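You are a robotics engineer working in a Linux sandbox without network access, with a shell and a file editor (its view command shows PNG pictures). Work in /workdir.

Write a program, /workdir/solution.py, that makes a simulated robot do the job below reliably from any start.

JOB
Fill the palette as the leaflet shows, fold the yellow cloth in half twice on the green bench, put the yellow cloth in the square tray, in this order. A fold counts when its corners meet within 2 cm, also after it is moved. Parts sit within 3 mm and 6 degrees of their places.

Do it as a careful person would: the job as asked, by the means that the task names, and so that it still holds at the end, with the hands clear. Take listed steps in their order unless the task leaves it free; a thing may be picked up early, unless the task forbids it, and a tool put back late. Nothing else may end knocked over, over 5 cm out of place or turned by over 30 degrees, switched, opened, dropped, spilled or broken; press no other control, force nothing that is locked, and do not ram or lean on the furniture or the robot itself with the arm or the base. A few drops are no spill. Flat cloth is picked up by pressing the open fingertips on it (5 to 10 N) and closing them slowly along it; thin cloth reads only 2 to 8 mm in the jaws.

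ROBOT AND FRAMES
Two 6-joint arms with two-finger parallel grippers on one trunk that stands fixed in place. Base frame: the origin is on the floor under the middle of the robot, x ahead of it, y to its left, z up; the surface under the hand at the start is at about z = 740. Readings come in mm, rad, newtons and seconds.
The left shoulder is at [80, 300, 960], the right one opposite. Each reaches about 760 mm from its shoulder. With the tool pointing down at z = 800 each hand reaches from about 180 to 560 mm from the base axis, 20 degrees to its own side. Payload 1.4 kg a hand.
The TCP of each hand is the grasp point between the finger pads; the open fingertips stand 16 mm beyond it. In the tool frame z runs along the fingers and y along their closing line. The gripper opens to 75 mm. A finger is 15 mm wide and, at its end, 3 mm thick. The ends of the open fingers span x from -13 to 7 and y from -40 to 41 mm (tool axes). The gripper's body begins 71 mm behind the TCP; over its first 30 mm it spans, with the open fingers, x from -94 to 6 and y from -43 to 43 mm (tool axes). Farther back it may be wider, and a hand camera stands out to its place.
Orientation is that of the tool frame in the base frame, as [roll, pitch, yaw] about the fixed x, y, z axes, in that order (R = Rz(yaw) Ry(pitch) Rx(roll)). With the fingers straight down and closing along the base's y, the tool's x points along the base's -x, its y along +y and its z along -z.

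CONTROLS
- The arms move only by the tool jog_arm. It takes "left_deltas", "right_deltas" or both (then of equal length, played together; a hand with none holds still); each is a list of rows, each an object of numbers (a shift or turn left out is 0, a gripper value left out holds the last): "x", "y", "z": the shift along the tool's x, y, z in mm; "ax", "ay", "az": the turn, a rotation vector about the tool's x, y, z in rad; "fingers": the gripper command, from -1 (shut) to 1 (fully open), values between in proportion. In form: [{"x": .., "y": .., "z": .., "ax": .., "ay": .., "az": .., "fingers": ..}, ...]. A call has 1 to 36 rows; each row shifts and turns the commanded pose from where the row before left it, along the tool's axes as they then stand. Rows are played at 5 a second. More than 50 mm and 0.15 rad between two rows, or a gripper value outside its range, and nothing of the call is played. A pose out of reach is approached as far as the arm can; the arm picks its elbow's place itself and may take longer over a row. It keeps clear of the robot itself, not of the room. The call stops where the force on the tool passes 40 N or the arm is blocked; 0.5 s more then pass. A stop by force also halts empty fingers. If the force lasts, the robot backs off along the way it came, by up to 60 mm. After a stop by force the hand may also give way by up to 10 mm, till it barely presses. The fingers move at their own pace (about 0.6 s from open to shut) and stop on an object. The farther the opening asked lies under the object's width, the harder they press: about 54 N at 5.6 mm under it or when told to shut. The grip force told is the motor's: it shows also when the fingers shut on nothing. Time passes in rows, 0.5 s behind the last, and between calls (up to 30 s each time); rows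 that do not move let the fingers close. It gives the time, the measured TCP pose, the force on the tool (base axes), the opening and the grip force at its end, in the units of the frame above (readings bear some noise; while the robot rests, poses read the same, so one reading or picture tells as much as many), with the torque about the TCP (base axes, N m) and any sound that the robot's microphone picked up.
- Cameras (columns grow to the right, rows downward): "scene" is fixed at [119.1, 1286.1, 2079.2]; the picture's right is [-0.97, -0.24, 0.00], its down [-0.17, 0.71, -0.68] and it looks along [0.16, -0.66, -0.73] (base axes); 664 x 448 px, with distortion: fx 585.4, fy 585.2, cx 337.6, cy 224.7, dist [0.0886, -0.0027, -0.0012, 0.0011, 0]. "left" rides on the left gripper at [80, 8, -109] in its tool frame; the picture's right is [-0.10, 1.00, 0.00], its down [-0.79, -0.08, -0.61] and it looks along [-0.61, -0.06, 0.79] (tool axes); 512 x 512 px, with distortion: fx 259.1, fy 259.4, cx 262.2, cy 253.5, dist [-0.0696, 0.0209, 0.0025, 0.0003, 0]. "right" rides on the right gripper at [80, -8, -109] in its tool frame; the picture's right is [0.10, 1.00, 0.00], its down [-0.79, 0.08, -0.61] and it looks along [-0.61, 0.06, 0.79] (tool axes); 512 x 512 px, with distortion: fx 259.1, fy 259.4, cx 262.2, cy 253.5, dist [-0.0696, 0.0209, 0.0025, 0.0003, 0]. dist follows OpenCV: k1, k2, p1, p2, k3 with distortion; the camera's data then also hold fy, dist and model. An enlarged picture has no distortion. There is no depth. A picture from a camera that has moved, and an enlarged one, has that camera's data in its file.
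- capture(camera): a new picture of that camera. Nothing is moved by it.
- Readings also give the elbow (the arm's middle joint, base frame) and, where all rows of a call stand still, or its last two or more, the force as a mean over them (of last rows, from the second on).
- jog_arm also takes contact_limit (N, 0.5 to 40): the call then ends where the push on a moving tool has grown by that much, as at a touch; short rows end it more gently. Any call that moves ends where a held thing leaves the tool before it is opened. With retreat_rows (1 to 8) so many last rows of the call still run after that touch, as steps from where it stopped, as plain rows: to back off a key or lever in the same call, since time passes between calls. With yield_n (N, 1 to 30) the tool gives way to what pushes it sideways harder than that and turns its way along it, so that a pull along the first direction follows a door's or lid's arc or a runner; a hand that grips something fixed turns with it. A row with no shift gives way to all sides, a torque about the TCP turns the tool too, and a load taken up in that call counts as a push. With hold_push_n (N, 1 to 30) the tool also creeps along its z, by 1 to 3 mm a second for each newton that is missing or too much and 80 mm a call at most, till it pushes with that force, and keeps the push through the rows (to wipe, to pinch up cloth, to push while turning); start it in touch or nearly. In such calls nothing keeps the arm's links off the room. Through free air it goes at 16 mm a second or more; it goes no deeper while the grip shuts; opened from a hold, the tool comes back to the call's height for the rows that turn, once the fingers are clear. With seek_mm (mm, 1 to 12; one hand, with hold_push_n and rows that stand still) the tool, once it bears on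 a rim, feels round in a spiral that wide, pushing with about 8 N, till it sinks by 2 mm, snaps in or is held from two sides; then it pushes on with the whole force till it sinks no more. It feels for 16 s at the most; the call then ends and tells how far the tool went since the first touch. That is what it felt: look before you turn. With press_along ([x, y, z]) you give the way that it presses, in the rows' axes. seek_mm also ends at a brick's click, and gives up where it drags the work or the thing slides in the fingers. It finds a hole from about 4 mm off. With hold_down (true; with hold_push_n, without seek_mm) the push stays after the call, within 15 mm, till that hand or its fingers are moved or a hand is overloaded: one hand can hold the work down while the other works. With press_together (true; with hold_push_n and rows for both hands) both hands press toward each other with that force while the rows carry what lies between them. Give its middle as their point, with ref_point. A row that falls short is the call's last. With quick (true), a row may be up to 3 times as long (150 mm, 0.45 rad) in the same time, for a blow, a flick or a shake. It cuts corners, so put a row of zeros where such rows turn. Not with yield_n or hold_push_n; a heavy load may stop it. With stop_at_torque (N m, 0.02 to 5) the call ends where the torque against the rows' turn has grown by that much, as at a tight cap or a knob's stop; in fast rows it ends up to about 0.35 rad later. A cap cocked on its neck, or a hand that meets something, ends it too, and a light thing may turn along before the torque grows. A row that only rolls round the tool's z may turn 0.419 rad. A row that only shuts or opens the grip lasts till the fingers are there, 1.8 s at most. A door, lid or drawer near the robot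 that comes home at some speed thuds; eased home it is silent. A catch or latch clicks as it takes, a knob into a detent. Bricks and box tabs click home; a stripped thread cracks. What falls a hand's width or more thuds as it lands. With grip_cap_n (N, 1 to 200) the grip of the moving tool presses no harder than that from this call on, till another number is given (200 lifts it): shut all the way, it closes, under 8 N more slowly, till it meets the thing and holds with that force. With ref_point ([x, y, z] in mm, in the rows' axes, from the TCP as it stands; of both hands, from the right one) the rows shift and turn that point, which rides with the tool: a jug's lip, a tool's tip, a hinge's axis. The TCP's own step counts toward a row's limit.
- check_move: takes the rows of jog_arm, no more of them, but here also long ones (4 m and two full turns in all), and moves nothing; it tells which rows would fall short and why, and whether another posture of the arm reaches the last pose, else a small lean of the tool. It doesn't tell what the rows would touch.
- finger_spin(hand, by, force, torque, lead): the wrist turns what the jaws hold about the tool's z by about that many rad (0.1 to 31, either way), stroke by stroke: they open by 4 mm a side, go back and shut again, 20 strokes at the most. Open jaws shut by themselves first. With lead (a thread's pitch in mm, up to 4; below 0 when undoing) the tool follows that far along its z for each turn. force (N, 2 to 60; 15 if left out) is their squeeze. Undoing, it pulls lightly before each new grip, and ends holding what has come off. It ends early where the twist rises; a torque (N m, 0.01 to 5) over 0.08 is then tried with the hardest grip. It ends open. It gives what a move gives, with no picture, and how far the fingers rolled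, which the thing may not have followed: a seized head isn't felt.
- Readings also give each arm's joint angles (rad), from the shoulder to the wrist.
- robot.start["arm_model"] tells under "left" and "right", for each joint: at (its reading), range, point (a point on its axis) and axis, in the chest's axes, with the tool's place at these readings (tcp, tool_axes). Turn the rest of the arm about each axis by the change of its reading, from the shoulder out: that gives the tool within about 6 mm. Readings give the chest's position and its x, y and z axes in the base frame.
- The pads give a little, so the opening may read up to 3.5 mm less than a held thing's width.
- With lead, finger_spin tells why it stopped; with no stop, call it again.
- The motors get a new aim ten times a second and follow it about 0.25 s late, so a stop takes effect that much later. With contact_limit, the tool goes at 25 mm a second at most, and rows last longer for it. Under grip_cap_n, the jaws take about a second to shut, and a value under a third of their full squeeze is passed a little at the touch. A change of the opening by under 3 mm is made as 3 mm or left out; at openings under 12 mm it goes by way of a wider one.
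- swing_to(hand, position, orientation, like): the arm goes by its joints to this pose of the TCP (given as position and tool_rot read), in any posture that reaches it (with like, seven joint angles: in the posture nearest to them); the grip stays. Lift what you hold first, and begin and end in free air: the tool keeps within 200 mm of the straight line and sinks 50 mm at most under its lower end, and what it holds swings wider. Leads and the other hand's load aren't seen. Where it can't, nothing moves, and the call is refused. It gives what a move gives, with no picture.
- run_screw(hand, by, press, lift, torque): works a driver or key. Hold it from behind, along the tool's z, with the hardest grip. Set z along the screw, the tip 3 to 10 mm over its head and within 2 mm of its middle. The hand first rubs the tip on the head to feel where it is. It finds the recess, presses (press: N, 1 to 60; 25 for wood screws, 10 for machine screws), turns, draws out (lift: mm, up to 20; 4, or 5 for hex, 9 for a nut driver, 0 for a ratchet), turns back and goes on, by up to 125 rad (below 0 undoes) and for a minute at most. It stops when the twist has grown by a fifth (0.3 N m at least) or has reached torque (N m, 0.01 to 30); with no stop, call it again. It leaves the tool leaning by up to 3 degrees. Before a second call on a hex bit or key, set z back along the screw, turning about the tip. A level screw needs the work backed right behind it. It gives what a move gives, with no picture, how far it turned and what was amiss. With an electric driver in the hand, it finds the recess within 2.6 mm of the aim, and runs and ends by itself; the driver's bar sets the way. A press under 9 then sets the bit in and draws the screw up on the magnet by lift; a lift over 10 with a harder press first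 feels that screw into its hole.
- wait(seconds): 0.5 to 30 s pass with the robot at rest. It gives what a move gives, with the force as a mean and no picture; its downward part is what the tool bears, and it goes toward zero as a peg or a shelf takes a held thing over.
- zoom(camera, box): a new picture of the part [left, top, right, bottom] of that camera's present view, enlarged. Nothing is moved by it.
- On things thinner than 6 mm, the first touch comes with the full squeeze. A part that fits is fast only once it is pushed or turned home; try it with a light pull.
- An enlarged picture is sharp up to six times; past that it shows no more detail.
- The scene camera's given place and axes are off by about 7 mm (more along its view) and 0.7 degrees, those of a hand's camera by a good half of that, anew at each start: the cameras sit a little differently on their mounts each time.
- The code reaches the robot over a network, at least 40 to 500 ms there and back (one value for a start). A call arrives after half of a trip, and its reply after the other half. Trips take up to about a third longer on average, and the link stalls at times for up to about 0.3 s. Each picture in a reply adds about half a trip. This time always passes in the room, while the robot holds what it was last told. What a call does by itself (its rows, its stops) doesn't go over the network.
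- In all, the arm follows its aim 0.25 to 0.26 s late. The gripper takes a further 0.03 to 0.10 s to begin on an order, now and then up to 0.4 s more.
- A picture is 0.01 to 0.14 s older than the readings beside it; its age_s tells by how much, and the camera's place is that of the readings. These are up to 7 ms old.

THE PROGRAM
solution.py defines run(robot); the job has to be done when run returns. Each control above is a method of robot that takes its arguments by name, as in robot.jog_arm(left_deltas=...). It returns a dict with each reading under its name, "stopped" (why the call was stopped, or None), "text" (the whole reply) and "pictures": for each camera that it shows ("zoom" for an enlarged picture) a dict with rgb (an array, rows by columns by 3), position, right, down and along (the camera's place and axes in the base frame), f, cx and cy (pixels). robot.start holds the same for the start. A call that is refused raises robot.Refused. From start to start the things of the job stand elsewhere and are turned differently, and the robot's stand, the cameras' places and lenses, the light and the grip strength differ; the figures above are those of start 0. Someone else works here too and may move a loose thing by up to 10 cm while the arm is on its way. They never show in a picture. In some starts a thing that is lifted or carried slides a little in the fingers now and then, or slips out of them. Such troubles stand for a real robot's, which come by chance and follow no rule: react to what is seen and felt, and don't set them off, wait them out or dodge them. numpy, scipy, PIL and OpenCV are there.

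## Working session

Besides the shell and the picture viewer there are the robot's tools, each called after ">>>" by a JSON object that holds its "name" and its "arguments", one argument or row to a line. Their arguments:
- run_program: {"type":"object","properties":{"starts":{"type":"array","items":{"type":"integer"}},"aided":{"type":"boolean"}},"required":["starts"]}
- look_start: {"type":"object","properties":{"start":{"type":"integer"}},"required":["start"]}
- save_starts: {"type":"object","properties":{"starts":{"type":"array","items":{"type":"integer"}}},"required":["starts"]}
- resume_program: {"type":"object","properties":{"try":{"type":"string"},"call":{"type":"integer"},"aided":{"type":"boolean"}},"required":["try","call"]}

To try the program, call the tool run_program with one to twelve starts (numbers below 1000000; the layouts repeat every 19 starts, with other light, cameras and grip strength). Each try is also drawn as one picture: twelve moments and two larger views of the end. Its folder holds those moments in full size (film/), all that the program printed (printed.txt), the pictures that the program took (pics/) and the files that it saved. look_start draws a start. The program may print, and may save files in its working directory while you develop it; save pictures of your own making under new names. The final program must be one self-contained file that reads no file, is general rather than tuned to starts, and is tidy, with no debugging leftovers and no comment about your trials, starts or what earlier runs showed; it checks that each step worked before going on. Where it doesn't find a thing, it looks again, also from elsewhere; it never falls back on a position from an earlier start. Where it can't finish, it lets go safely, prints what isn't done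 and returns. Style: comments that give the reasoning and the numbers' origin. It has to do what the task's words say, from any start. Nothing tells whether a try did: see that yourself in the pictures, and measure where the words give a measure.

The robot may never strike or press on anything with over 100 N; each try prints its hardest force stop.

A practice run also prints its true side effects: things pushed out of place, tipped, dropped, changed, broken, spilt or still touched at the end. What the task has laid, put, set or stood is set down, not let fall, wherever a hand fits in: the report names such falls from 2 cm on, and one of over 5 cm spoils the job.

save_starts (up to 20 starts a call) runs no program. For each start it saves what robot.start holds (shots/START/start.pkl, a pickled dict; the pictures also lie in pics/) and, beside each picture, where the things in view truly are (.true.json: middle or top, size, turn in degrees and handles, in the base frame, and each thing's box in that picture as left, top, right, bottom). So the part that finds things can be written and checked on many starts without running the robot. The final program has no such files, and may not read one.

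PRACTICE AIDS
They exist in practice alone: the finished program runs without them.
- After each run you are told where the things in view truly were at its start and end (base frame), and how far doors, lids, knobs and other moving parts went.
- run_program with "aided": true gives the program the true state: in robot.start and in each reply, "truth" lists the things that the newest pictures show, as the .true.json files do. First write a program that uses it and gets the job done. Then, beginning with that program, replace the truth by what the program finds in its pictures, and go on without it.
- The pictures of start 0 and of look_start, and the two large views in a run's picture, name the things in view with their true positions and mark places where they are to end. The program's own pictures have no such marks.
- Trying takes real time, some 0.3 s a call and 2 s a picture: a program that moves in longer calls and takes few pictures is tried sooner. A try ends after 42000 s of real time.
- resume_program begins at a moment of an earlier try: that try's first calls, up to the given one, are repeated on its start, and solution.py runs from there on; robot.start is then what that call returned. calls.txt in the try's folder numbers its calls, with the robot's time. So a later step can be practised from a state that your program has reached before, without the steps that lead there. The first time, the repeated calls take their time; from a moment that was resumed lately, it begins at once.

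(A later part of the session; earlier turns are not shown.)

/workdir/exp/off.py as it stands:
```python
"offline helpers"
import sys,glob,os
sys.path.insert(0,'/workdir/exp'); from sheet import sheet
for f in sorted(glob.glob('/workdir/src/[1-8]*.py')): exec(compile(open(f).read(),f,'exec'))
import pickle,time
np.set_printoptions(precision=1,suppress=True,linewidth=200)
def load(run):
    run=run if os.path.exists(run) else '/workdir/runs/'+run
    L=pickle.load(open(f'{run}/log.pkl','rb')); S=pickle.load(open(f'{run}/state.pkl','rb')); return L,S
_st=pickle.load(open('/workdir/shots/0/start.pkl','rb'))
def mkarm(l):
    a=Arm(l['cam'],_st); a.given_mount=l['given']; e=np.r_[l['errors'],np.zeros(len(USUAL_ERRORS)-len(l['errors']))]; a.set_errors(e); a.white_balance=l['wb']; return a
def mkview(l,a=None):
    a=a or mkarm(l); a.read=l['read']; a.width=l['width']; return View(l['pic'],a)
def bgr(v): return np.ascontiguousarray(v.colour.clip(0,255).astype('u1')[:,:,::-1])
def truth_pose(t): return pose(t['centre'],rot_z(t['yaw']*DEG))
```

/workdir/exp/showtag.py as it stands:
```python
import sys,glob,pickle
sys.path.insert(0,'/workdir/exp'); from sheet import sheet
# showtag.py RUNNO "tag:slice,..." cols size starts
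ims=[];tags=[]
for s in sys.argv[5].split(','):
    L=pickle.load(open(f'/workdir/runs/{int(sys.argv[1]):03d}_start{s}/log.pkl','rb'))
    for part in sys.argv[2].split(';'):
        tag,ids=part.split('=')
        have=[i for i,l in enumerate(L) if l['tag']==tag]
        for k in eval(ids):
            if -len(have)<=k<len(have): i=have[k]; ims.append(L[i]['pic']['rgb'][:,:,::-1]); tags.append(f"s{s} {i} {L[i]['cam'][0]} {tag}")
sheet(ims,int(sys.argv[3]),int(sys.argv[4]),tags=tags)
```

View /workdir/v/a.png

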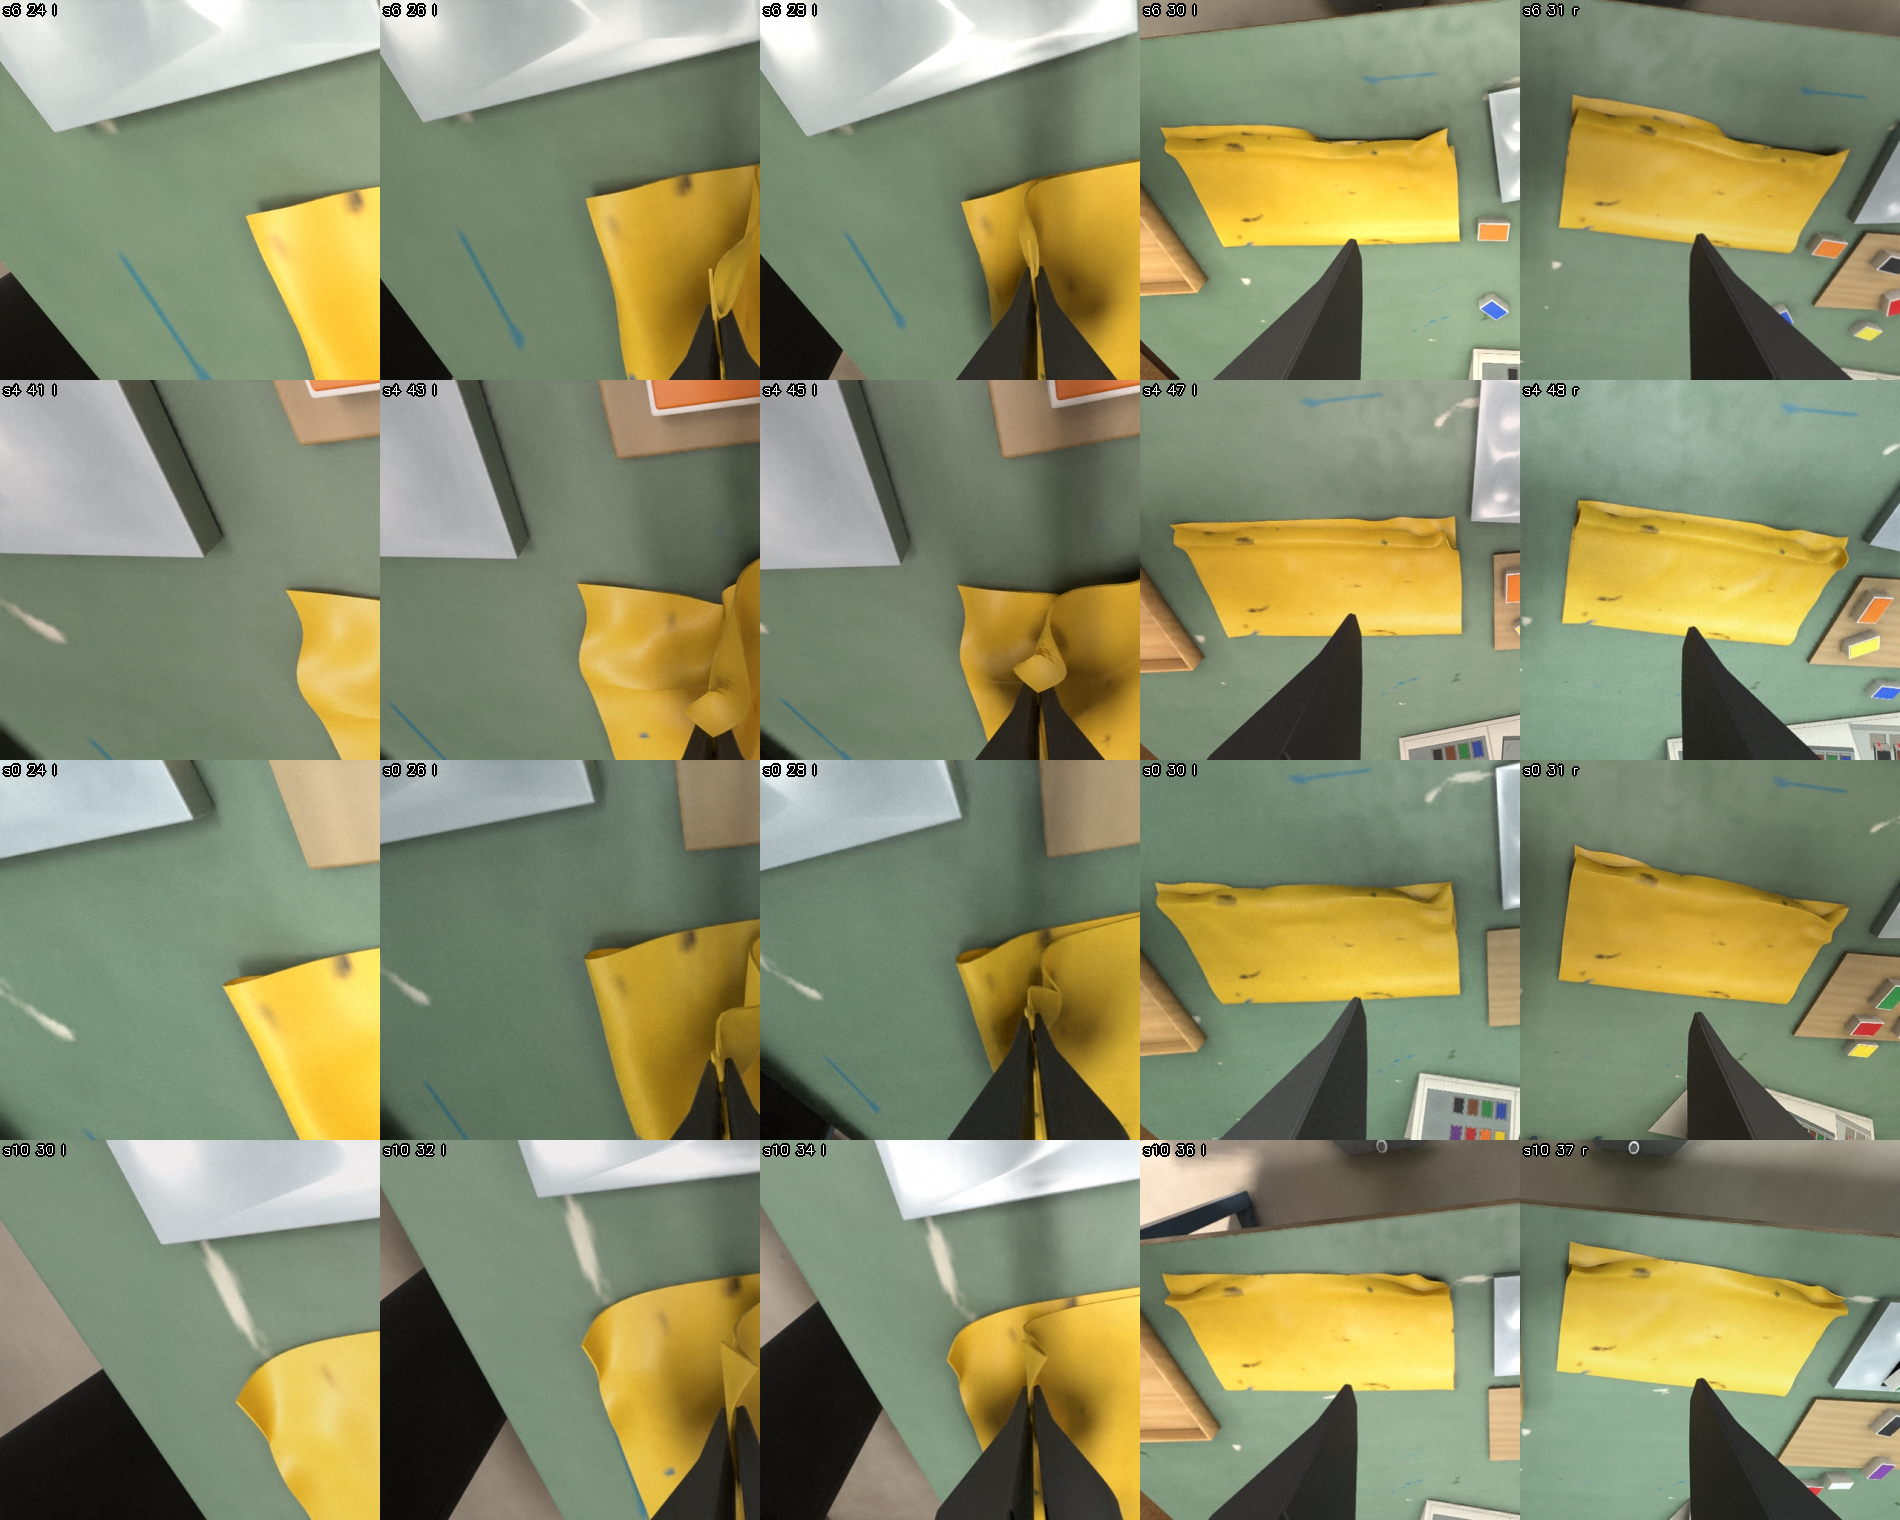

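```bash
cd /workdir && for s in 0 2 4 6 7 9 10 12 14 19 21 28; do echo "=== $s"; sed -n '1,/^FOLD1/p' runs/033_start$s/notes.txt | grep -E "^room|^PAIR|^  hang|^  half|^  laid|^NEAR|TROUBLE|^  area|^  pinch|call" | sed -e 's/ d \[.*\] / /' -e 's/array//g' -e "s/ tray .*//" -e 's/ call .*//' -e 's/ lean .* held/ held/' | cut -c1-150 | tail -n +2 | awk '{printf "%s | ",$0} /NEAR/{print ""}' | cut -c1-700; echo; done
```

```text
=== 0
room [404.  30. 740.] |   area 0.29 True [257.3 149.8 257.3 149.8] | NEAR False False | 
PAIR 0 1 [(True, 1.4, 3, 1), (False, 1.1, 2, 14)] |   |   pinch right slid [ 4.5  4.6 -0.6] w 1.8 1.8 held [15.5 -0.4  9.9] |   pinch left slid [11.7 -5.3  4.1] w 1.8 1.8 held [13.6  2.1  0.7] |   hang [[285, 167, 749], [318, -127, 779], [304, -131, 1057], [302, 187, 1064]] 0.1 1064.0 |   half 148 |   laid [[249, 172, 742], [281, -140, 741], [543, -131, 769], [542, 184, 777]] 0.88 777.0 |   area 1.00 True [312.1 318.9 312.1 318.9] | NEAR True True | 
  pinch left slid [10.5 -0.2  2.9] w 2.4 2.4 held [10.7  2.1 -1.5] |   pinch right slid [10.   2.  -0.7] w 2.4 2.4 held [27.1  6.8 14.5] |   hang [[301, 172, 1067], [296, -120, 1045], [261, -126, 768], [297, 178, 763]] 0.13 1067.0 |   half 133 |   area 0.48 True [320.9 154.2 320.9 154.2] | 

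=== 2
room [439.  30. 740.] |   area 0.28 True [245.9 148.3 245.9 148.3] | NEAR False False | 
PAIR 0 1 [(True, 1.5, 3, 3), (False, 1.1, 2, 5)] |   pinch right slid [ 2.7  2.6 -1.1] w 1.9 1.9 held [12.2 -1.1 10.9] |   pinch left slid [ 1.1 -4.2  3. ] w 1.5 1.5 held [23.5  7.3 16.1] |   hang [[296, 190, 776], [336, -93, 756], [333, -122, 1053], [347, 182, 1050]] 0.11 1064.0 |   half 137 |   laid [[293, 204, 741], [297, -107, 741], [573, -122, 767], [581, 181, 759]] 0.9 774.0 |   area 1.00 True [314. 320. 314. 320.] | NEAR True True | 
  pinch left slid [ 9.7 -0.4  3.2] w 2.5 2.5 held [19.9  1.2 10. ] |   pinch right slid [10.4  3.4  1.7] w 2.5 2.5 held [24.7  7.4 13.1] |   hang [[302, 179, 1056], [290, -121, 1048], [266, -123, 769], [270, 178, 775]] 0.15 1064.0 |   half 131 |   area 0.52 True [321.1 157.8 321.1 157.8] | 

=== 4
room [439. -29. 740.] |   area 0.24 True [164.  245.3 164.  245.3] | NEAR False False | 
PAIR 0 1 [(True, 1.3, 3, 5), (False, 1.5, 2, 3)] |   pinch right slid [ 3.   3.2 -1.5] w 2.0 2.0 held [14.7  0.4  7.9] |   pinch left slid [-0.9 -6.   4.6] w 3.2 3.2 held [24.2 10.  21. ] |   hang [[371, 88, 769], [352, -132, 770], [334, -155, 1054], [368, 48, 1042]] 0.11 1070.0 |   half 106 |   laid [[301, 69, 741], [295, -141, 741], [574, -149, 773], [584, 77, 741]] 0.64 791.0 |   area 0.73 True [238. 328. 238. 328.] | NEAR False False | 
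PAIR 0 1 [(False, 0.6, 3, 36), (True, 1.5, 2, 9)] | TROUBLE a pose is out of reach [('take', 1921), ('catch', 1899), ('pinch', 931), ('move', 311), ('move_both', 306), ('play', 275)] |   area 0.73 True [236. 324. 236. 324.] | NEAR False False | 
PAIR 0 1 [(False, 0.4, 3, 15), (True, 1.5, 2, 9)] |   pinch left slid [ 18.7 -12.4   4.3] w 3.5 3.5 held [22.  14.6 10.7] |   pinch right slid [13.6  6.2 -5.8] w 2.0 1.8 held [13.4  3.   0.5] |   hang [[364, 127, 771], [336, -138, 780], [337, -131, 1054], [346, 68, 1023]] 0.1 1065.0 |   half 95 |   laid [[305, 128, 741], [317, -150, 741], [574, -128, 766], [566, 64, 741]] 0.72 777.0 |   area 0.83 True [277.7 323.6 277.7 323.6] | NEAR False False | 
PAIR 2 -1 [(True, 1.5, 0, 2), (True, 1.5, 1, 2)] |   pinch left slid [10.5 -8.1  6.8] w 2.5 2.5 held [23.3 12.2  2.3] |   pinch right slid [ 3.9 -0.  -2.8] w 2.2 2.2 held [22.4 11.9 12.8] |   hang [[543, 123, 1060], [524, -180, 1042], [493, -168, 769], [530, 104, 766]] 0.09 1066.0 |   half 132 |   laid [[315, 127, 768], [293, -176, 762], [580, -194, 741], [584, 115, 749]] 0.88 782.0 |   area 1.03 True [315.7 319.4 315.7 319.4] | NEAR True True | 
  pinch left slid [ 8.4 -4.2  5.8] w 2.5 2.5 held [10.1 -1.2 -1. ] |   pinch right slid [ 8.1  0.  -1.7] w 2.5 2.2 held [26.4 10.  15.2] |   hang [[300, 105, 1064], [292, -179, 1047], [254, -168, 773], [285, 111, 765]] 0.08 1068.0 |   half 126 |   area 0.53 True [322.2 159.9 322.2 159.9] | 

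=== 6
room [439.  30. 740.] |   area 0.27 True [158.5 256.  158.5 256. ] | NEAR False False | 
PAIR 0 1 [(True, 1.4, 3, 7), (False, 1.2, 2, 9)] |   pinch right slid [ 1.1  4.1 -1.8] w 1.8 1.8 held [11.1 -2.2  8.1] |   |   pinch left slid [ 6.2 -1.9  3.2] w 1.8 1.8 held [  5.2  -0.8 -11.5] |   hang [[299, 162, 771], [355, -118, 779], [337, -119, 1055], [333, 163, 1079]] 0.09 1079.0 |   half 135 |   laid [[293, 186, 741], [302, -124, 741], [575, -116, 767], [572, 160, 790]] 0.89 790.0 |   area 1.02 True [314. 316. 314. 316.] | NEAR True True | 
  pinch left slid [10.5 -1.7  2.6] w 1.9 1.9 held [18.5 -0.9 13.5] |   pinch right slid [ 8.3  2.2 -0.6] w 2.2 2.2 held [28.7  5.6 13.1] |   hang [[300, 178, 1051], [292, -123, 1050], [256, -127, 770], [334, 168, 770]] 0.11 1067.0 |   half 132 |   area 0.50 True [323.  157.9 323.  157.9] | 

=== 7
room [434.  30. 740.] |   area 0.29 True [145.8 254.1 145.8 254.1] | NEAR False False | 
PAIR 0 1 [(True, 1.5, 3, 4), (False, 0.9, 2, 13)] |   pinch right slid [6.5 7.1 0.9] w 2.5 2.5 held [ 7.1 -1.6  9.2] |   pinch left slid [ 7.7 -3.4  2.2] w 2.2 2.2 held [21.7  3.2 16.3] |   hang [[306, 139, 770], [323, -19, 818], [331, -103, 1056], [335, 163, 1046]] 0.11 1077.0 |   half 122 |   laid [[291, 151, 741], [367, 2, 741], [569, -100, 770], [564, 161, 750]] 0.67 791.0 |   area 0.77 True [278.8 307.8 278.8 307.8] | NEAR False False | 
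PAIR 0 1 [(False, 0.5, 3, 6), (False, 0.8, 2, 14)] |   pinch left slid [10.4 -0.4  1.2] w 2.0 2.0 held [-0.4 -2.9 11. ] |   pinch right slid [ 7.5  4.  -2.9] w 2.8 2.8 held [ 8.1 -1.   0.7] |   hang [[323, 138, 765], [352, -98, 807], [328, -117, 1058], [331, 172, 1057]] 0.09 1076.0 |   half 140 |   laid [[285, 147, 741], [347, -76, 741], [570, -119, 772], [562, 167, 759]] 0.75 789.0 |   area 0.87 True [296.2 314.3 296.2 314.3] | NEAR False False | 
PAIR 0 -1 [(True, 1.5, 0, 3), (False, 0.4, 2, 117)] | TROUBLE the cloth isn't where it was [('take', 1921), ('catch', 1897)] |   area 0.86 True [296.3 312.2 296.3 312.2] | NEAR False False | 
PAIR 0 -1 [(True, 1.5, 0, 2), (False, 0.3, 2, 117)] | TROUBLE the cloth isn't where it was [('take', 1921), ('catch', 1897)] |   area 0.86 True [296.3 310.1 296.3 310.1] | NEAR False False | 
PAIR 0 1 [(True, 1.0, 3, 4), (False, 0.5, 2, 4)] |   pinch right slid [ 3.1  2.4 -2.9] w 1.8 1.8 held [ 1.7 -1.3 12.3] | TROUBLE a pose is out of reach [('take', 1921), ('catch', 1899), ('pinch', 931), ('move', 311), ('move_both', 306), ('play', 275)] | 

=== 9
room [439.  30. 740.] |   area 0.25 True [163.5 226.8 163.5 226.8] | NEAR False False | 
PAIR 0 1 [(True, 1.4, 3, 6), (False, 1.3, 2, 8)] |   pinch right slid [6.3 6.  2.9] w 2.5 2.5 held [14.2 -2.5  9.6] |   pinch left slid [ 4.2 -3.1  4.6] w 8.1 8.1 held [16.4  5.2 -5.4] |   hang [[304, 189, 763], [330, -97, 757], [338, -124, 1058], [320, 174, 1068]] 0.07 1068.0 |   half 135 |   laid [[296, 207, 741], [295, -104, 741], [577, -118, 769], [566, 177, 782]] 0.91 782.0 |   area 1.04 True [315.9 322.1 315.9 322.1] | NEAR True True | 
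  pinch left slid [12.9 -0.3  3.4] w 2.2 2.2 held [25.4 -2.5 15.3] |   pinch right slid [7.3 0.3 1.7] w 2.5 2.5 held [24.2  5.5 15.8] |   hang [[301, 184, 1050], [294, -127, 1048], [273, -134, 769], [279, 169, 766]] 0.15 1066.0 |   half 133 |   area 0.50 True [322.7 154.7 322.7 154.7] | 

=== 10
room [439.  30. 740.] | room [439.  30. 740.] |   area 0.25 True [257.9 140.6 257.9 140.6] | NEAR False False | 
PAIR 0 1 [(True, 1.5, 3, 5), (False, 0.8, 2, 11)] |   pinch right slid [ 1.8  1.5 -4.8] w 1.8 1.8 held [7.9 0.4 8.5] |   pinch left slid [ 16.3 -10.1   5.2] w 2.0 2.0 held [19.1  4.2  6.9] |   hang [[308, 201, 773], [337, -94, 760], [333, -123, 1054], [341, 186, 1056]] 0.09 1068.0 |   half 143 |   laid [[299, 208, 741], [298, -105, 741], [575, -121, 768], [584, 181, 767]] 0.9 780.0 |   area 1.02 True [317.5 317.1 317.5 317.1] | NEAR True True | 
  pinch left slid [10.3 -1.   3. ] w 2.2 2.2 held [27.2 -2.  16. ] |   pinch right slid [ 8.5  1.9 -0.3] w 2.4 2.4 held [26.4  7.8 12.3] |   hang [[299, 188, 1045], [288, -124, 1050], [260, -133, 773], [262, 165, 768]] 0.13 1067.0 |   half 133 |   area 0.51 True [324.  155.6 324.  155.6] | 

=== 12
room [439. -14. 740.] |   |   area 0.26 True [161.6 242.7 161.6 242.7] | NEAR False False | 
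PAIR 0 1 [(False, 0.4, 3, 8), (False, 1.3, 2, 3)] |   |   pinch left slid [ 4.7 -6.8  7.4] w 2.6 2.6 held [20.1  0.4 12.8] |   pinch right slid [-0.5  1.  -1.9] w 2.3 2.3 held [13.5 -0.3 13.6] |   hang [[361, 104, 776], [359, -115, 794], [334, -131, 1054], [333, 100, 1036]] 0.11 1078.0 |   half 108 |   laid [[299, 97, 758], [346, -137, 741], [573, -125, 769], [567, 99, 745]] 0.57 792.0 |   area 0.65 True [234.1 324.5 234.1 324.5] | NEAR False False | 
PAIR 0 1 [(False, 0.6, 3, 59), (False, 1.0, 2, 14)] | TROUBLE a pose is out of reach [('take', 1921), ('catch', 1899), ('pinch', 931), ('move', 311), ('move_both', 306), ('play', 275)] |   area 0.64 True [232.3 324.5 232.3 324.5] | NEAR False False | 
PAIR 0 1 [(False, 0.5, 3, 5), (False, 1.0, 2, 14)] |   pinch left slid [ 15.3 -11.    7.9] w 3.9 3.6 held [18.1 -0.2 14.6] |   pinch right slid [18.8  8.3 -3.9] w 2.6 2.6 held [14.6  4.5 15.9] |   hang [[365, 101, 811], [337, -133, 831], [334, -128, 1046], [335, 103, 1053]] 0.12 1082.0 |   half 106 |   laid [[345, 103, 750], [376, -133, 741], [571, -124, 760], [572, 105, 766]] 0.51 796.0 |   area 0.63 True [232.7 300.5 232.7 300.5] | NEAR False False | 
PAIR 0 -1 [(True, 1.3, 0, 10), (True, 0.7, 2, 64)] |   pinch left slid [  0.4 -10.3   8.1] w 0.5 0.5 held [ 25.8 -10.3  14.2] |   pinch left slid [12.1 -3.1  6.8] w 3.4 3.4 held [ 27.8 -17.7   2.8] | TROUBLE the jaws caught a fold, not a corner [('take', 1921), ('catch', 1905)] |   area 0.60 True [229.  286.5 229.  286.5] | NEAR False False | 
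PAIR 0 1 [(True, 0.7, 3, 17), (True, 1.5, 1, 6)] | TROUBLE the cloth isn't where it was [('take', 1921), ('catch', 1897)] | 

=== 14
room [439.  50. 740.] |   area 0.28 True [252.5 153.3 252.5 153.3] | NEAR False False | 
PAIR 0 1 [(True, 1.5, 3, 5), (False, 1.4, 2, 6)] |   pinch right slid [19.2 13.9 -2.8] w 3.8 3.8 held [ 5.7 -4.  11.3] |   pinch left slid [-0.5 -3.8  1.3] w 3.0 3.0 held [16.2 -3.2 17.4] |   hang [[331, 199, 767], [337, -62, 756], [333, -93, 1058], [337, 192, 1046]] 0.08 1077.0 |   half 136 |   laid [[296, 231, 744], [291, -82, 741], [573, -94, 774], [574, 188, 750]] 0.87 782.0 |   area 0.98 True [315.3 321.7 315.3 321.7] | NEAR True True | 
  pinch left slid [ 9.4 -0.3  2.7] w 1.9 1.9 held [32.6  7.9  5.2] |   pinch right slid [7.6 4.3 2.3] w 2.3 2.3 held [24.3  3.8 14.1] |   hang [[304, 210, 1058], [289, -95, 1047], [253, -85, 767], [244, 188, 791]] 0.17 1064.0 |   half 129 |   area 0.49 True [316.5 160.2 316.5 160.2] | 

=== 19
room [404.  30. 740.] |   area 0.29 True [254.6 148.5 254.6 148.5] | NEAR False False | 
PAIR 0 1 [(True, 1.5, 3, 2), (False, 1.1, 2, 11)] |   pinch right slid [-2.1  0.6 -0.9] w 2.2 2.2 held [11.9 -0.8 10.5] |   pinch left slid [ 4.5 -4.7  3.2] w 1.7 1.4 held [-0.3 -2.6 19.5] |   hang [[304, 179, 759], [303, -112, 777], [305, -122, 1056], [309, 153, 1063]] 0.09 1066.0 |   half 138 |   laid [[252, 177, 743], [278, -132, 741], [544, -118, 769], [547, 127, 745]] 0.83 777.0 |   area 0.94 True [310.1 325.1 310.1 325.1] | NEAR True True | 
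  pinch left slid [8.2 1.  3. ] w 2.5 2.5 held [25.9  0.7 18.5] |   pinch right slid [10.4  2.7  0.7] w 2.2 2.2 held [26.7  6.9 13.8] |   hang [[302, 185, 1046], [291, -123, 1047], [266, -128, 769], [269, 168, 775]] 0.15 1066.0 |   half 133 |   area 0.53 True [325.  162.9 325.  162.9] | 

=== 21
room [439.  30. 740.] |   area 0.28 True [250.1 148.3 250.1 148.3] | NEAR False False | 
PAIR 0 1 [(True, 1.5, 3, 3), (False, 1.1, 2, 5)] |   pinch right slid [ 1.1  2.2 -1.5] w 1.8 1.8 held [12.5 -1.1 10.1] |   pinch left slid [ 1.  -3.5  3.1] w 2.3 2.3 held [22.5  8.9 16.2] |   hang [[303, 184, 770], [341, -98, 758], [333, -123, 1055], [348, 177, 1047]] 0.11 1062.0 |   half 137 |   laid [[293, 203, 741], [301, -109, 741], [576, -121, 767], [584, 179, 757]] 0.9 772.0 |   area 1.01 True [317.1 318.1 317.1 318.1] | NEAR True True | 
  pinch left slid [11.2  0.8  3.2] w 2.3 2.3 held [26.6 -1.3 17.4] |   pinch right slid [9.9 3.6 0.8] w 2.3 2.3 held [22.1  8.4 12.2] |   hang [[303, 185, 1047], [290, -121, 1051], [270, -133, 769], [266, 167, 769]] 0.14 1067.0 |   half 133 |   area 0.52 True [322.3 156.5 322.3 156.5] | 

=== 28
room [439.  30. 740.] |   area 0.26 True [168.3 229.  168.3 229. ] | NEAR False False | 
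PAIR 0 1 [(True, 1.4, 3, 7), (False, 1.3, 2, 7)] |   pinch right slid [3.9 4.2 1.7] w 2.2 2.2 held [13.9 -1.4  9.3] |   pinch left slid [ 7.1 -5.1  5.3] w 2.0 2.0 held [23.9  6.  -3.1] |   hang [[316, 174, 751], [338, -111, 759], [340, -128, 1054], [333, 187, 1062]] 0.08 1064.0 |   half 138 |   laid [[275, 183, 741], [304, -127, 741], [575, -122, 764], [575, 190, 775]] 0.91 775.0 |   area 1.03 True [317.4 322.9 317.4 322.9] | NEAR True True | 
  pinch left slid [ 9.4 -0.1  4.4] w 2.2 2.2 held [26.  -1.1 17.5] |   pinch right slid [9.8 1.9 1.5] w 2.4 2.4 held [25.2  6.8 15.7] |   hang [[301, 185, 1048], [294, -127, 1048], [264, -132, 771], [280, 174, 766]] 0.1 1066.0 |   half 132 |   area 0.53 True [323.1 158.8 323.1 158.8] | 
```

```bash
cd /workdir && cat exp/rounds.py | head -30; python3 exp/rounds.py 33 4,7,12 300
```

```text
exec(open('/workdir/exp/off.py').read())
# rounds.py RUN [starts] [size]: mosaic of every see_cloth (4 views) with true corners and found corners
import re
ims=[];tags=[];rows=[]
for r in sorted(glob.glob(f'/workdir/runs/{int(sys.argv[1]):03d}_*'),key=lambda r:int(r.split('start')[-1].split('_')[0])):
    s=r.split('start')[-1]
    if len(sys.argv)>2 and sys.argv[2]!='all' and s not in sys.argv[2].split(','): continue
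    L,S=load(r); row=[]
    for n in map(int,re.findall(r' log (\d+) t',open(r+'/notes.txt').read())):
        A={l['cam']:mkarm(l) for l in L[n-4:n]}; vs=[mkview(l,A[l['cam']]) for l in L[n-4:n]]
        oc=np.array(L[n-1]['truth']['yellow cloth']['own_corners']); c=Cloth(vs); m=c.middle
        g=Grid(m[:2]-215,m[:2]+215,1.0); acc=np.zeros(g.shape+(3,)); w=np.zeros(g.shape)
        for v in vs:
            k=v.from_above(v.clear_of_hand(3),g,741)*np.exp(-norm(g.points(0)[...,:2]-v.pose[:2,3])/8)*1e12
            acc+=v.from_above(v.colour,g,741)*k[...,None]; w+=k
        im=np.ascontiguousarray((acc/np.maximum(w,1e-30)[...,None]).clip(0,255).astype('u1').transpose(1,0,2)[::-1,::-1,::-1])
        P=lambda p:tuple((430-g.cells(p)[::-1]).round().astype(int))
        for i,p in enumerate(oc): cv2.circle(im,P(p),8,(255,0,0),1); cv2.putText(im,str(i),P(p+[-25,-5,0]),0,.6,(255,0,0),2)
        for k in c.corners: cv2.circle(im,P(k.point),3,(0,0,255),-1); cv2.putText(im,'%.1f'%k.doubt,P(k.point+[6,14,0]),0,.55,(255,255,255),2)
        row.append((im,f's{s} {n} {L[n-1]["tag"]}'))
    rows.append(row)
cols=max(map(len,rows))
for row in rows:
    for im,t in row+[(np.zeros((9,9,3),'u1'),'')]*(cols-len(row)): ims.append(im); tags.append(t)
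sheet(ims,cols,int(sys.argv[3]) if len(sys.argv)>3 else 300,tags=tags)
```

View /workdir/v/a.png

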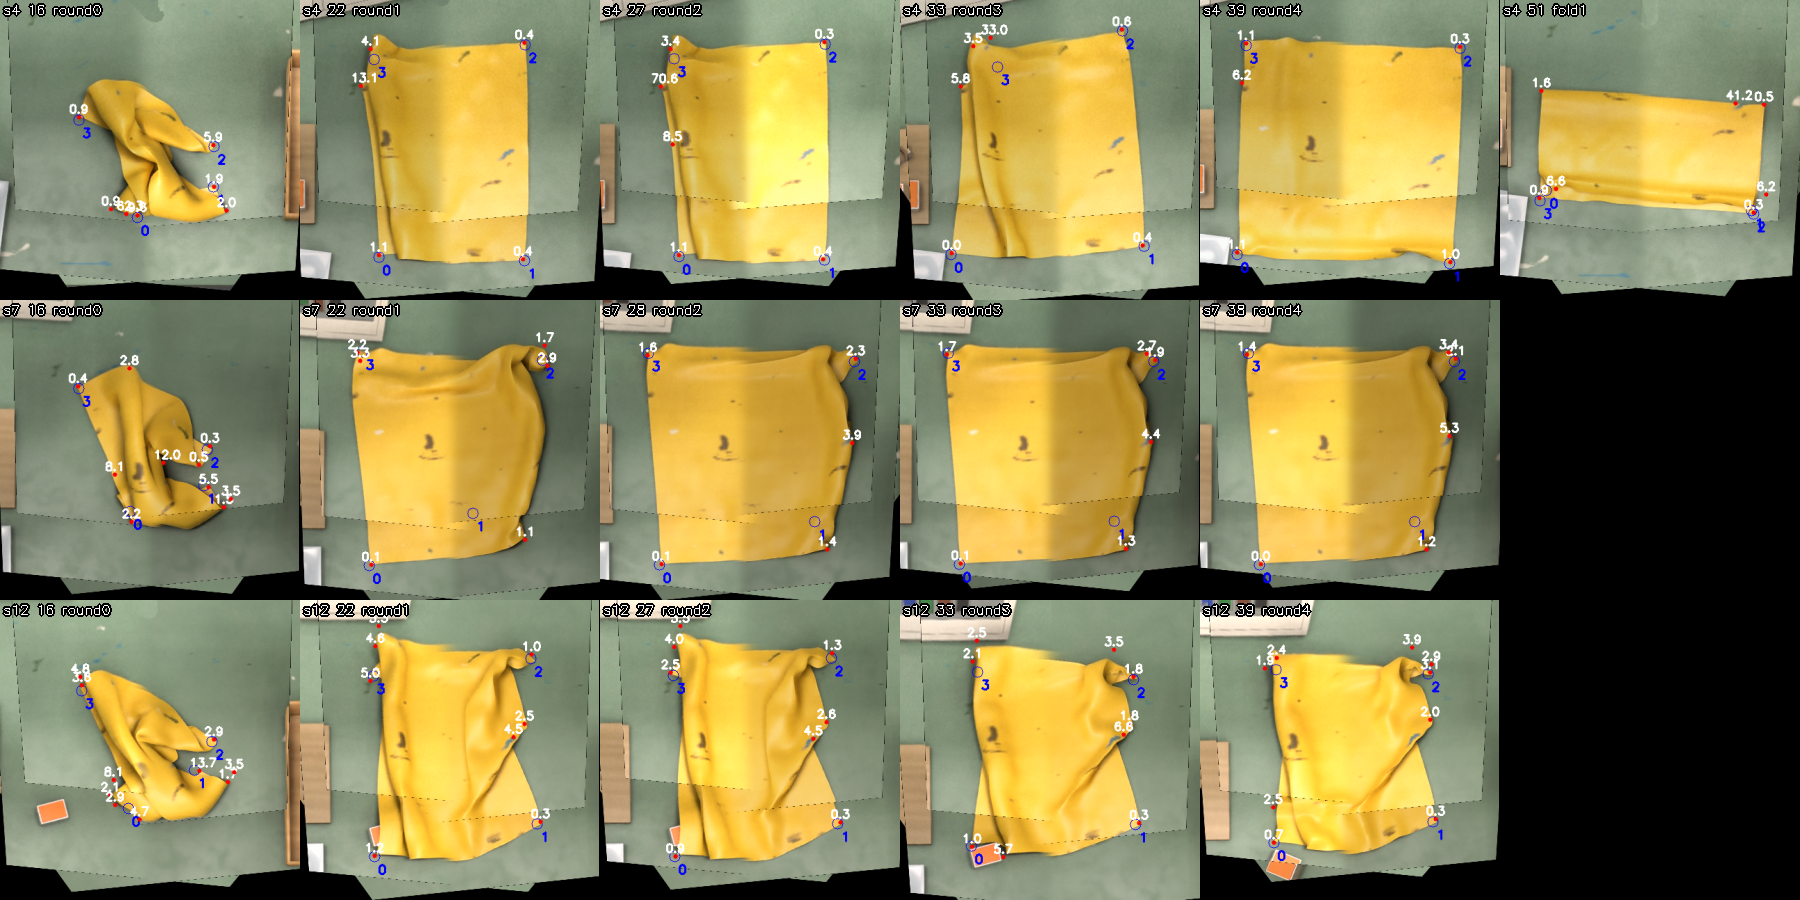

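```bash
cd /workdir
cp -r src src_033; sed -n '95,355p' src/10_base.py
```

```text
# ------------------------------------------------------------------ the arms

# Link lengths of robot.start["arm_model"], brought to zero angles. Joints: base yaw, three
# parallel pitches, wrist yaw, roll. The left arm is the mirror image of the right one.
UPPER_ARM, FOREARM, WRIST, SHOULDER_OUT = 264.0, np.array([-60.0, 0, 245.0]), 74.0, 20.0
WRIST_TO_TCP = np.array([44.0, 0, 166.3])
# The joints' ranges. The arm is straight at an elbow angle of 0.24 rad; near that it jitters and may flip.
JOINT_LOW = np.array([-2.5, -1.53, 0.45, -1.53, -1.53, -2.05])
JOINT_HIGH = np.array([2.5, 2.05, 3.05, 1.53, 1.53, 2.05])
ROW_MM, ROW_RAD, CALL_ROWS = 45.0, 0.135, 36  # just inside the limits of jog_arm
ROW_JOINT = 0.16  # what a joint follows in one row without falling behind
JAW = 75.0
# What the calibration expects of an arm (see Arm.set_errors), and the spread about it.
USUAL_ERRORS = np.r_[np.zeros(6), np.array([0.3, 0.1, 0.9]) * DEG, np.zeros(9)]
ERROR_SPREAD = np.r_[np.array([0.7, 0.6, 0.6, 2.0, 2.0, 3.0, 0.3, 0.3, 0.3]) * DEG,
                     np.full(3, 4.0), np.full(3, 0.4 * DEG), np.full(3, 4.0)]


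def hand_points(opening):
    """Outermost points of a hand (tool axes): four of the fingertips, then finger roots, camera and wrist motors."""
    tip, root = opening / 2 + 2.5, max(43, opening / 2 + 30)
    return np.array([[x, side * y, z] for x, y, z in
                     [(6, tip, 16), (-4, tip, 16), (10, root, -68), (-94, root, -68), (98, 22, -95), (98, 22, -130),
                      (-95, 45, -170), (5, 45, -170), (-95, 45, -280), (5, 45, -280)] for side in (-1, 1)], float)


class Arm:
    """Kinematics of one arm, and the map between the poses that are read and the true ones."""

    def __init__(self, name, start):
        self.name = name
        self.side = 1 if name == "left" else -1
        self.base = np.array([60.0, 300.0 * self.side, 960.0])
        self.update(start)
        self.aim = self.read                # the commanded pose, in the terms of the readings
        self.opening = self.width           # the commanded opening
        self.given_mount = inverse(self.read) @ camera_pose(start["pictures"][name])
        self.white_balance = np.ones(3, np.float32)
        self.set_errors(USUAL_ERRORS)
        self.lens = View(start["pictures"][name], self)

    def update(self, reply):
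        turn = Rotation.from_euler("xyz", reply[self.name + "_tool_rot"]).as_matrix()
        self.read = pose(reply[self.name + "_position"], turn)
        self.width = reply[self.name + "_gripper_width"]
        self.force = np.array(reply[self.name + "_ft_force"])

    def set_errors(self, errors):
        """Six joint zero errors, three sags, the camera's shift and turn, and the TCP's error amid its work space."""
        self.errors = errors
        middle = self.joints(pose(self.base + [330, 0, -160], hand_down(0)))
        self.offset = errors[15:18] + (self.forward(middle) - self.forward(middle + self.bend(middle)))[:3, 3]
        self.mount = pose(self.given_mount[:3, 3] + errors[9:12], rot(errors[12:15]) @ self.given_mount[:3, :3])

    def bend(self, q):
        """How far the links stand from their motors: a zero error, and a sag that grows with the lever."""
        upper, fore, hand = np.sin(q[1]), np.sin(q[1] + q[2] - 0.24), np.sin(q[1] + q[2] + q[3])
        levers = [0, upper + 0.6 * fore + 0.2 * hand - 0.8, fore + 0.3 * hand - 0.9, hand, 0, 0]
        return self.errors[:6] + np.r_[0, self.errors[6:9], 0, 0] * levers

    def forward(self, q):
        pitch = np.cumsum(q[1:4])
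        wrist = (rot_y(pitch[0]) @ UP * UPPER_ARM + rot_y(pitch[1]) @ FOREARM
                 + rot_y(pitch[2]) @ UP * WRIST + [SHOULDER_OUT, 0, 0])
        R = rot_z(q[0]) @ rot_y(pitch[2]) @ rot_x(q[4]) @ rot_z(q[5])
        return pose(self.base + rot_z(q[0]) @ wrist + R @ WRIST_TO_TCP, R)

    def joints(self, T):
        """The elbow-up joint angles of a pose; too far away, they are those of the straight arm."""
        wrist = T[:3, 3] - T[:3, :3] @ WRIST_TO_TCP - self.base
        yaw = heading(wrist)
        M = rot_z(-yaw) @ T[:3, :3]
        pitch = np.arctan2(M[0, 2], M[2, 2]) % (2 * np.pi)
        out = norm(wrist[:2]) - SHOULDER_OUT - WRIST * np.sin(pitch)
        up = wrist[2] - WRIST * np.cos(pitch)
        fore = norm(FOREARM)
        bow = np.arccos(np.clip((out ** 2 + up ** 2 - UPPER_ARM ** 2 - fore ** 2) / (2 * UPPER_ARM * fore), -1, 1))
        shoulder = np.arctan2(out, up) - np.arctan2(fore * np.sin(bow), UPPER_ARM + fore * np.cos(bow))
        elbow = bow + np.arctan2(-FOREARM[0], FOREARM[2])
        return np.array([yaw, shoulder, elbow, pitch - shoulder - elbow,
                         -np.arcsin(np.clip(M[1, 2], -1, 1)), np.arctan2(M[1, 0], M[1, 1])])

    def true_of(self, read):
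        q = self.joints(read)
        return shifted(self.forward(q + self.bend(q)), self.offset)

    def motors_for(self, T):
        q = self.joints(shifted(T, -self.offset))
        return q - self.bend(q - self.bend(q))

    def read_of(self, T):
        return self.forward(self.motors_for(T))

    def slack(self, T):
        """How far (rad) the nearest joint is from its end at a true pose; below 0 it is out of reach."""
        q = self.joints(shifted(T, -self.offset))
        both = np.array([q, q - self.bend(q)])  # the links have their stops, the motors their ranges
        # Near the straight arm, the elbow turns about three times as fast as the other joints.
        return min((both - JOINT_LOW).min(), (JOINT_HIGH - both).min(), (q[2] - JOINT_LOW[2]) / 3)

    def within_reach(self, T):
        """A waypoint in free air, or the nearest that the joints allow."""
        if self.slack(T) > 0.02:
            return T
        q = np.clip(self.joints(shifted(T, -self.offset)), JOINT_LOW + 0.12, JOINT_HIGH - 0.12)
        return shifted(self.forward(q), self.offset)

    @property
    def pose(self):
        return self.true_of(self.read)

    @property
    def goal(self):
        """The true pose that the present command stands for."""
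        return self.true_of(self.aim)

    def between(self, start, q_end, share):
        """A straight line for the TCP, with the turn of a move by joints, which never winds the wrist up."""
        q_start = self.joints(start)
        by_joints = self.forward(q_start + share * (q_end - q_start))
        straight = pose((1 - share) * start[:3, 3] + share * self.forward(q_end)[:3, 3], by_joints[:3, :3])
        for part in np.linspace(1, 0, 11):
            T = shifted(by_joints, part * (straight[:3, 3] - by_joints[:3, 3]))
            q = self.joints(T)
            if np.all(q > JOINT_LOW) and np.all(q < JOINT_HIGH):
                break
        return T


class Rig:
    """The robot: moves in true poses, and pictures with true camera poses."""

    def __init__(self, robot):
        self.robot = robot
        self.left, self.right = Arm("left", robot.start), Arm("right", robot.start)
        self.arms = (self.left, self.right)
        self.moved = False

    def other(self, arm):
        return self.right if arm is self.left else self.left

    def take(self, reply):
        for arm in self.arms:
            arm.update(reply)
        return reply

    def wait(self, seconds=0.5):
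        self.take(self.robot.wait(seconds=seconds))

    def rest(self):
        """Waits till the hands stand still. Once they were seen to swing, one calm reading may be chance."""
        needed = int(self.moved)
        for _ in range(12):
            if needed == 0:
                break
            before = [arm.read for arm in self.arms]
            self.wait()
            gone = max(norm(arm.read[:3, 3] - T[:3, 3]) for arm, T in zip(self.arms, before))
            needed = needed - 1 if gone < 0.5 else 1 + (gone > 1.5)
        self.moved = False

    def send(self, rows, **options):
        """Plays rows ({arm: list}); gives why they were stopped, or None."""
        self.moved = True
        for first in range(0, len(next(iter(rows.values()))), CALL_ROWS):
            deltas = {arm.name + "_deltas": part[first:first + CALL_ROWS] for arm, part in rows.items()}
            reply = self.take(self.robot.jog_arm(**deltas, **options))
            if reply["stopped"] or "out of reach" in reply["text"]:
                return reply["stopped"] or "the hand fell short"
        return None

    def play(self, paths, step=ROW_MM, opening=None, loaded=False, **options):
        """Moves the arms together through true poses ({arm: [poses]}), `step` mm a row at most.

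        `loaded` tells that the hands are meant to end held back by something.
        """
        aims = {arm: [arm.aim] for arm in paths}
        for ends in zip(*paths.values()):
            if any(arm.slack(T) < 0 for arm, T in zip(paths, ends)):
                raise Disturbed("a pose is out of reach")
            goals = [arm.motors_for(T) for arm, T in zip(paths, ends)]
            count = 1
            while True:
                legs = [[aims[arm][-1]] + [arm.between(aims[arm][-1], q, (i + 1) / count) for i in range(count)]
                        for arm, q in zip(paths, goals)]
                steps = [inverse(a) @ b for leg in legs for a, b in zip(leg, leg[1:])]
                turns = [np.abs(np.diff([arm.joints(T) for T in leg], axis=0)).max() for arm, leg in zip(paths, legs)]
                excess = max(max(norm(d[:3, 3]) / step, norm(rot_vector(d[:3, :3])) / ROW_RAD) for d in steps)
                excess = max(excess, min(max(turns) / ROW_JOINT, 30 / count)) / (3 if options.get("quick") else 1)
                if excess <= 1:
                    break
                count = int(np.ceil(count * excess))
            for arm, leg in zip(paths, legs):
                aims[arm] += leg[1:]
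        rows = {}
        for arm, chain in aims.items():
            if opening is not None:
                arm.opening = opening
            steps = [inverse(a) @ b for a, b in zip(chain, chain[1:])]
            rows[arm] = [row(d[:3, 3], rot_vector(d[:3, :3]), arm.opening) for d in steps]
        stopped = self.send(rows, **options)
        for arm, chain in aims.items():
            # The robot doesn't tell its command, and shifts it at stops and after pressing. In free
            # air the tool rests within 5 mm of it, so the readings draw the belief back.
            miss = inverse(chain[-1]) @ arm.read
            share = 1.0 if stopped else 0.0 if loaded else 1.0 if norm(miss[:3, 3]) > 7 else 0.4
            arm.aim = chain[-1] @ pose(share * miss[:3, 3], rot(share * rot_vector(miss[:3, :3])))
        return stopped

    def move_both(self, paths, **options):
        stopped = self.play(paths, **options)
        if stopped:
            raise Disturbed(stopped)

    def move(self, arm, *path, **options):
        self.move_both({arm: list(path)}, **options)

    def settle(self, goals, within=1.5, tries=4):
        """Takes out what the joints' friction leaves between the hands and their poses ({arm: pose})."""
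        for _ in range(tries):
            off = {arm: [T] for arm, T in goals.items() if norm(T[:3, 3] - arm.pose[:3, 3]) > within}
            if not off:
                return
            for arm in off:
                arm.aim = arm.read
            self.move_both(off)

    def fingers(self, arms, opening, rows=1, **options):
        """Brings the jaws to an opening, evenly over so many rows."""
        steps = {arm: [{"fingers": finger_command(w)} for w in np.linspace(arm.opening, opening, rows + 1)[1:]] for arm in arms}
        for arm in arms:
            arm.opening = opening
        return self.send(steps, **options)

    def look(self, arm, point=None, span=None):
        """A picture of a hand's camera; with a point, enlarged so that it is `span` mm wide there."""
        self.rest()  # a picture is older than the pose that comes with it
        if point is None:
            picture = self.robot.capture(camera=arm.name)["pictures"][arm.name]
        else:
            local = apply(inverse(arm.pose @ arm.mount), point)
            half = np.clip(span / 2 * arm.lens.focal[0] / norm(local), 43, 255)
            middle = np.clip(arm.lens.pixels(local), half, 512 - half)
            box = [int(v) for v in (*(middle - half), *(middle + half))]
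            picture = self.robot.zoom(camera=arm.name, box=box)["pictures"]["zoom"]
        arm.read = camera_pose(picture) @ inverse(arm.given_mount)
        return View(picture, arm)


def finger_command(opening):
    return float(np.clip(2 * opening / JAW - 1, -1, 1))


def row(shift, turn, opening):
    return dict(zip(("x", "y", "z", "ax", "ay", "az", "fingers"), map(float, [*shift, *turn, finger_command(opening)])))


def camera_pose(picture):
    axes = np.column_stack([picture["right"], picture["down"], picture["along"]])
    return pose(picture["position"], Rotation.from_matrix(axes).as_matrix())
```

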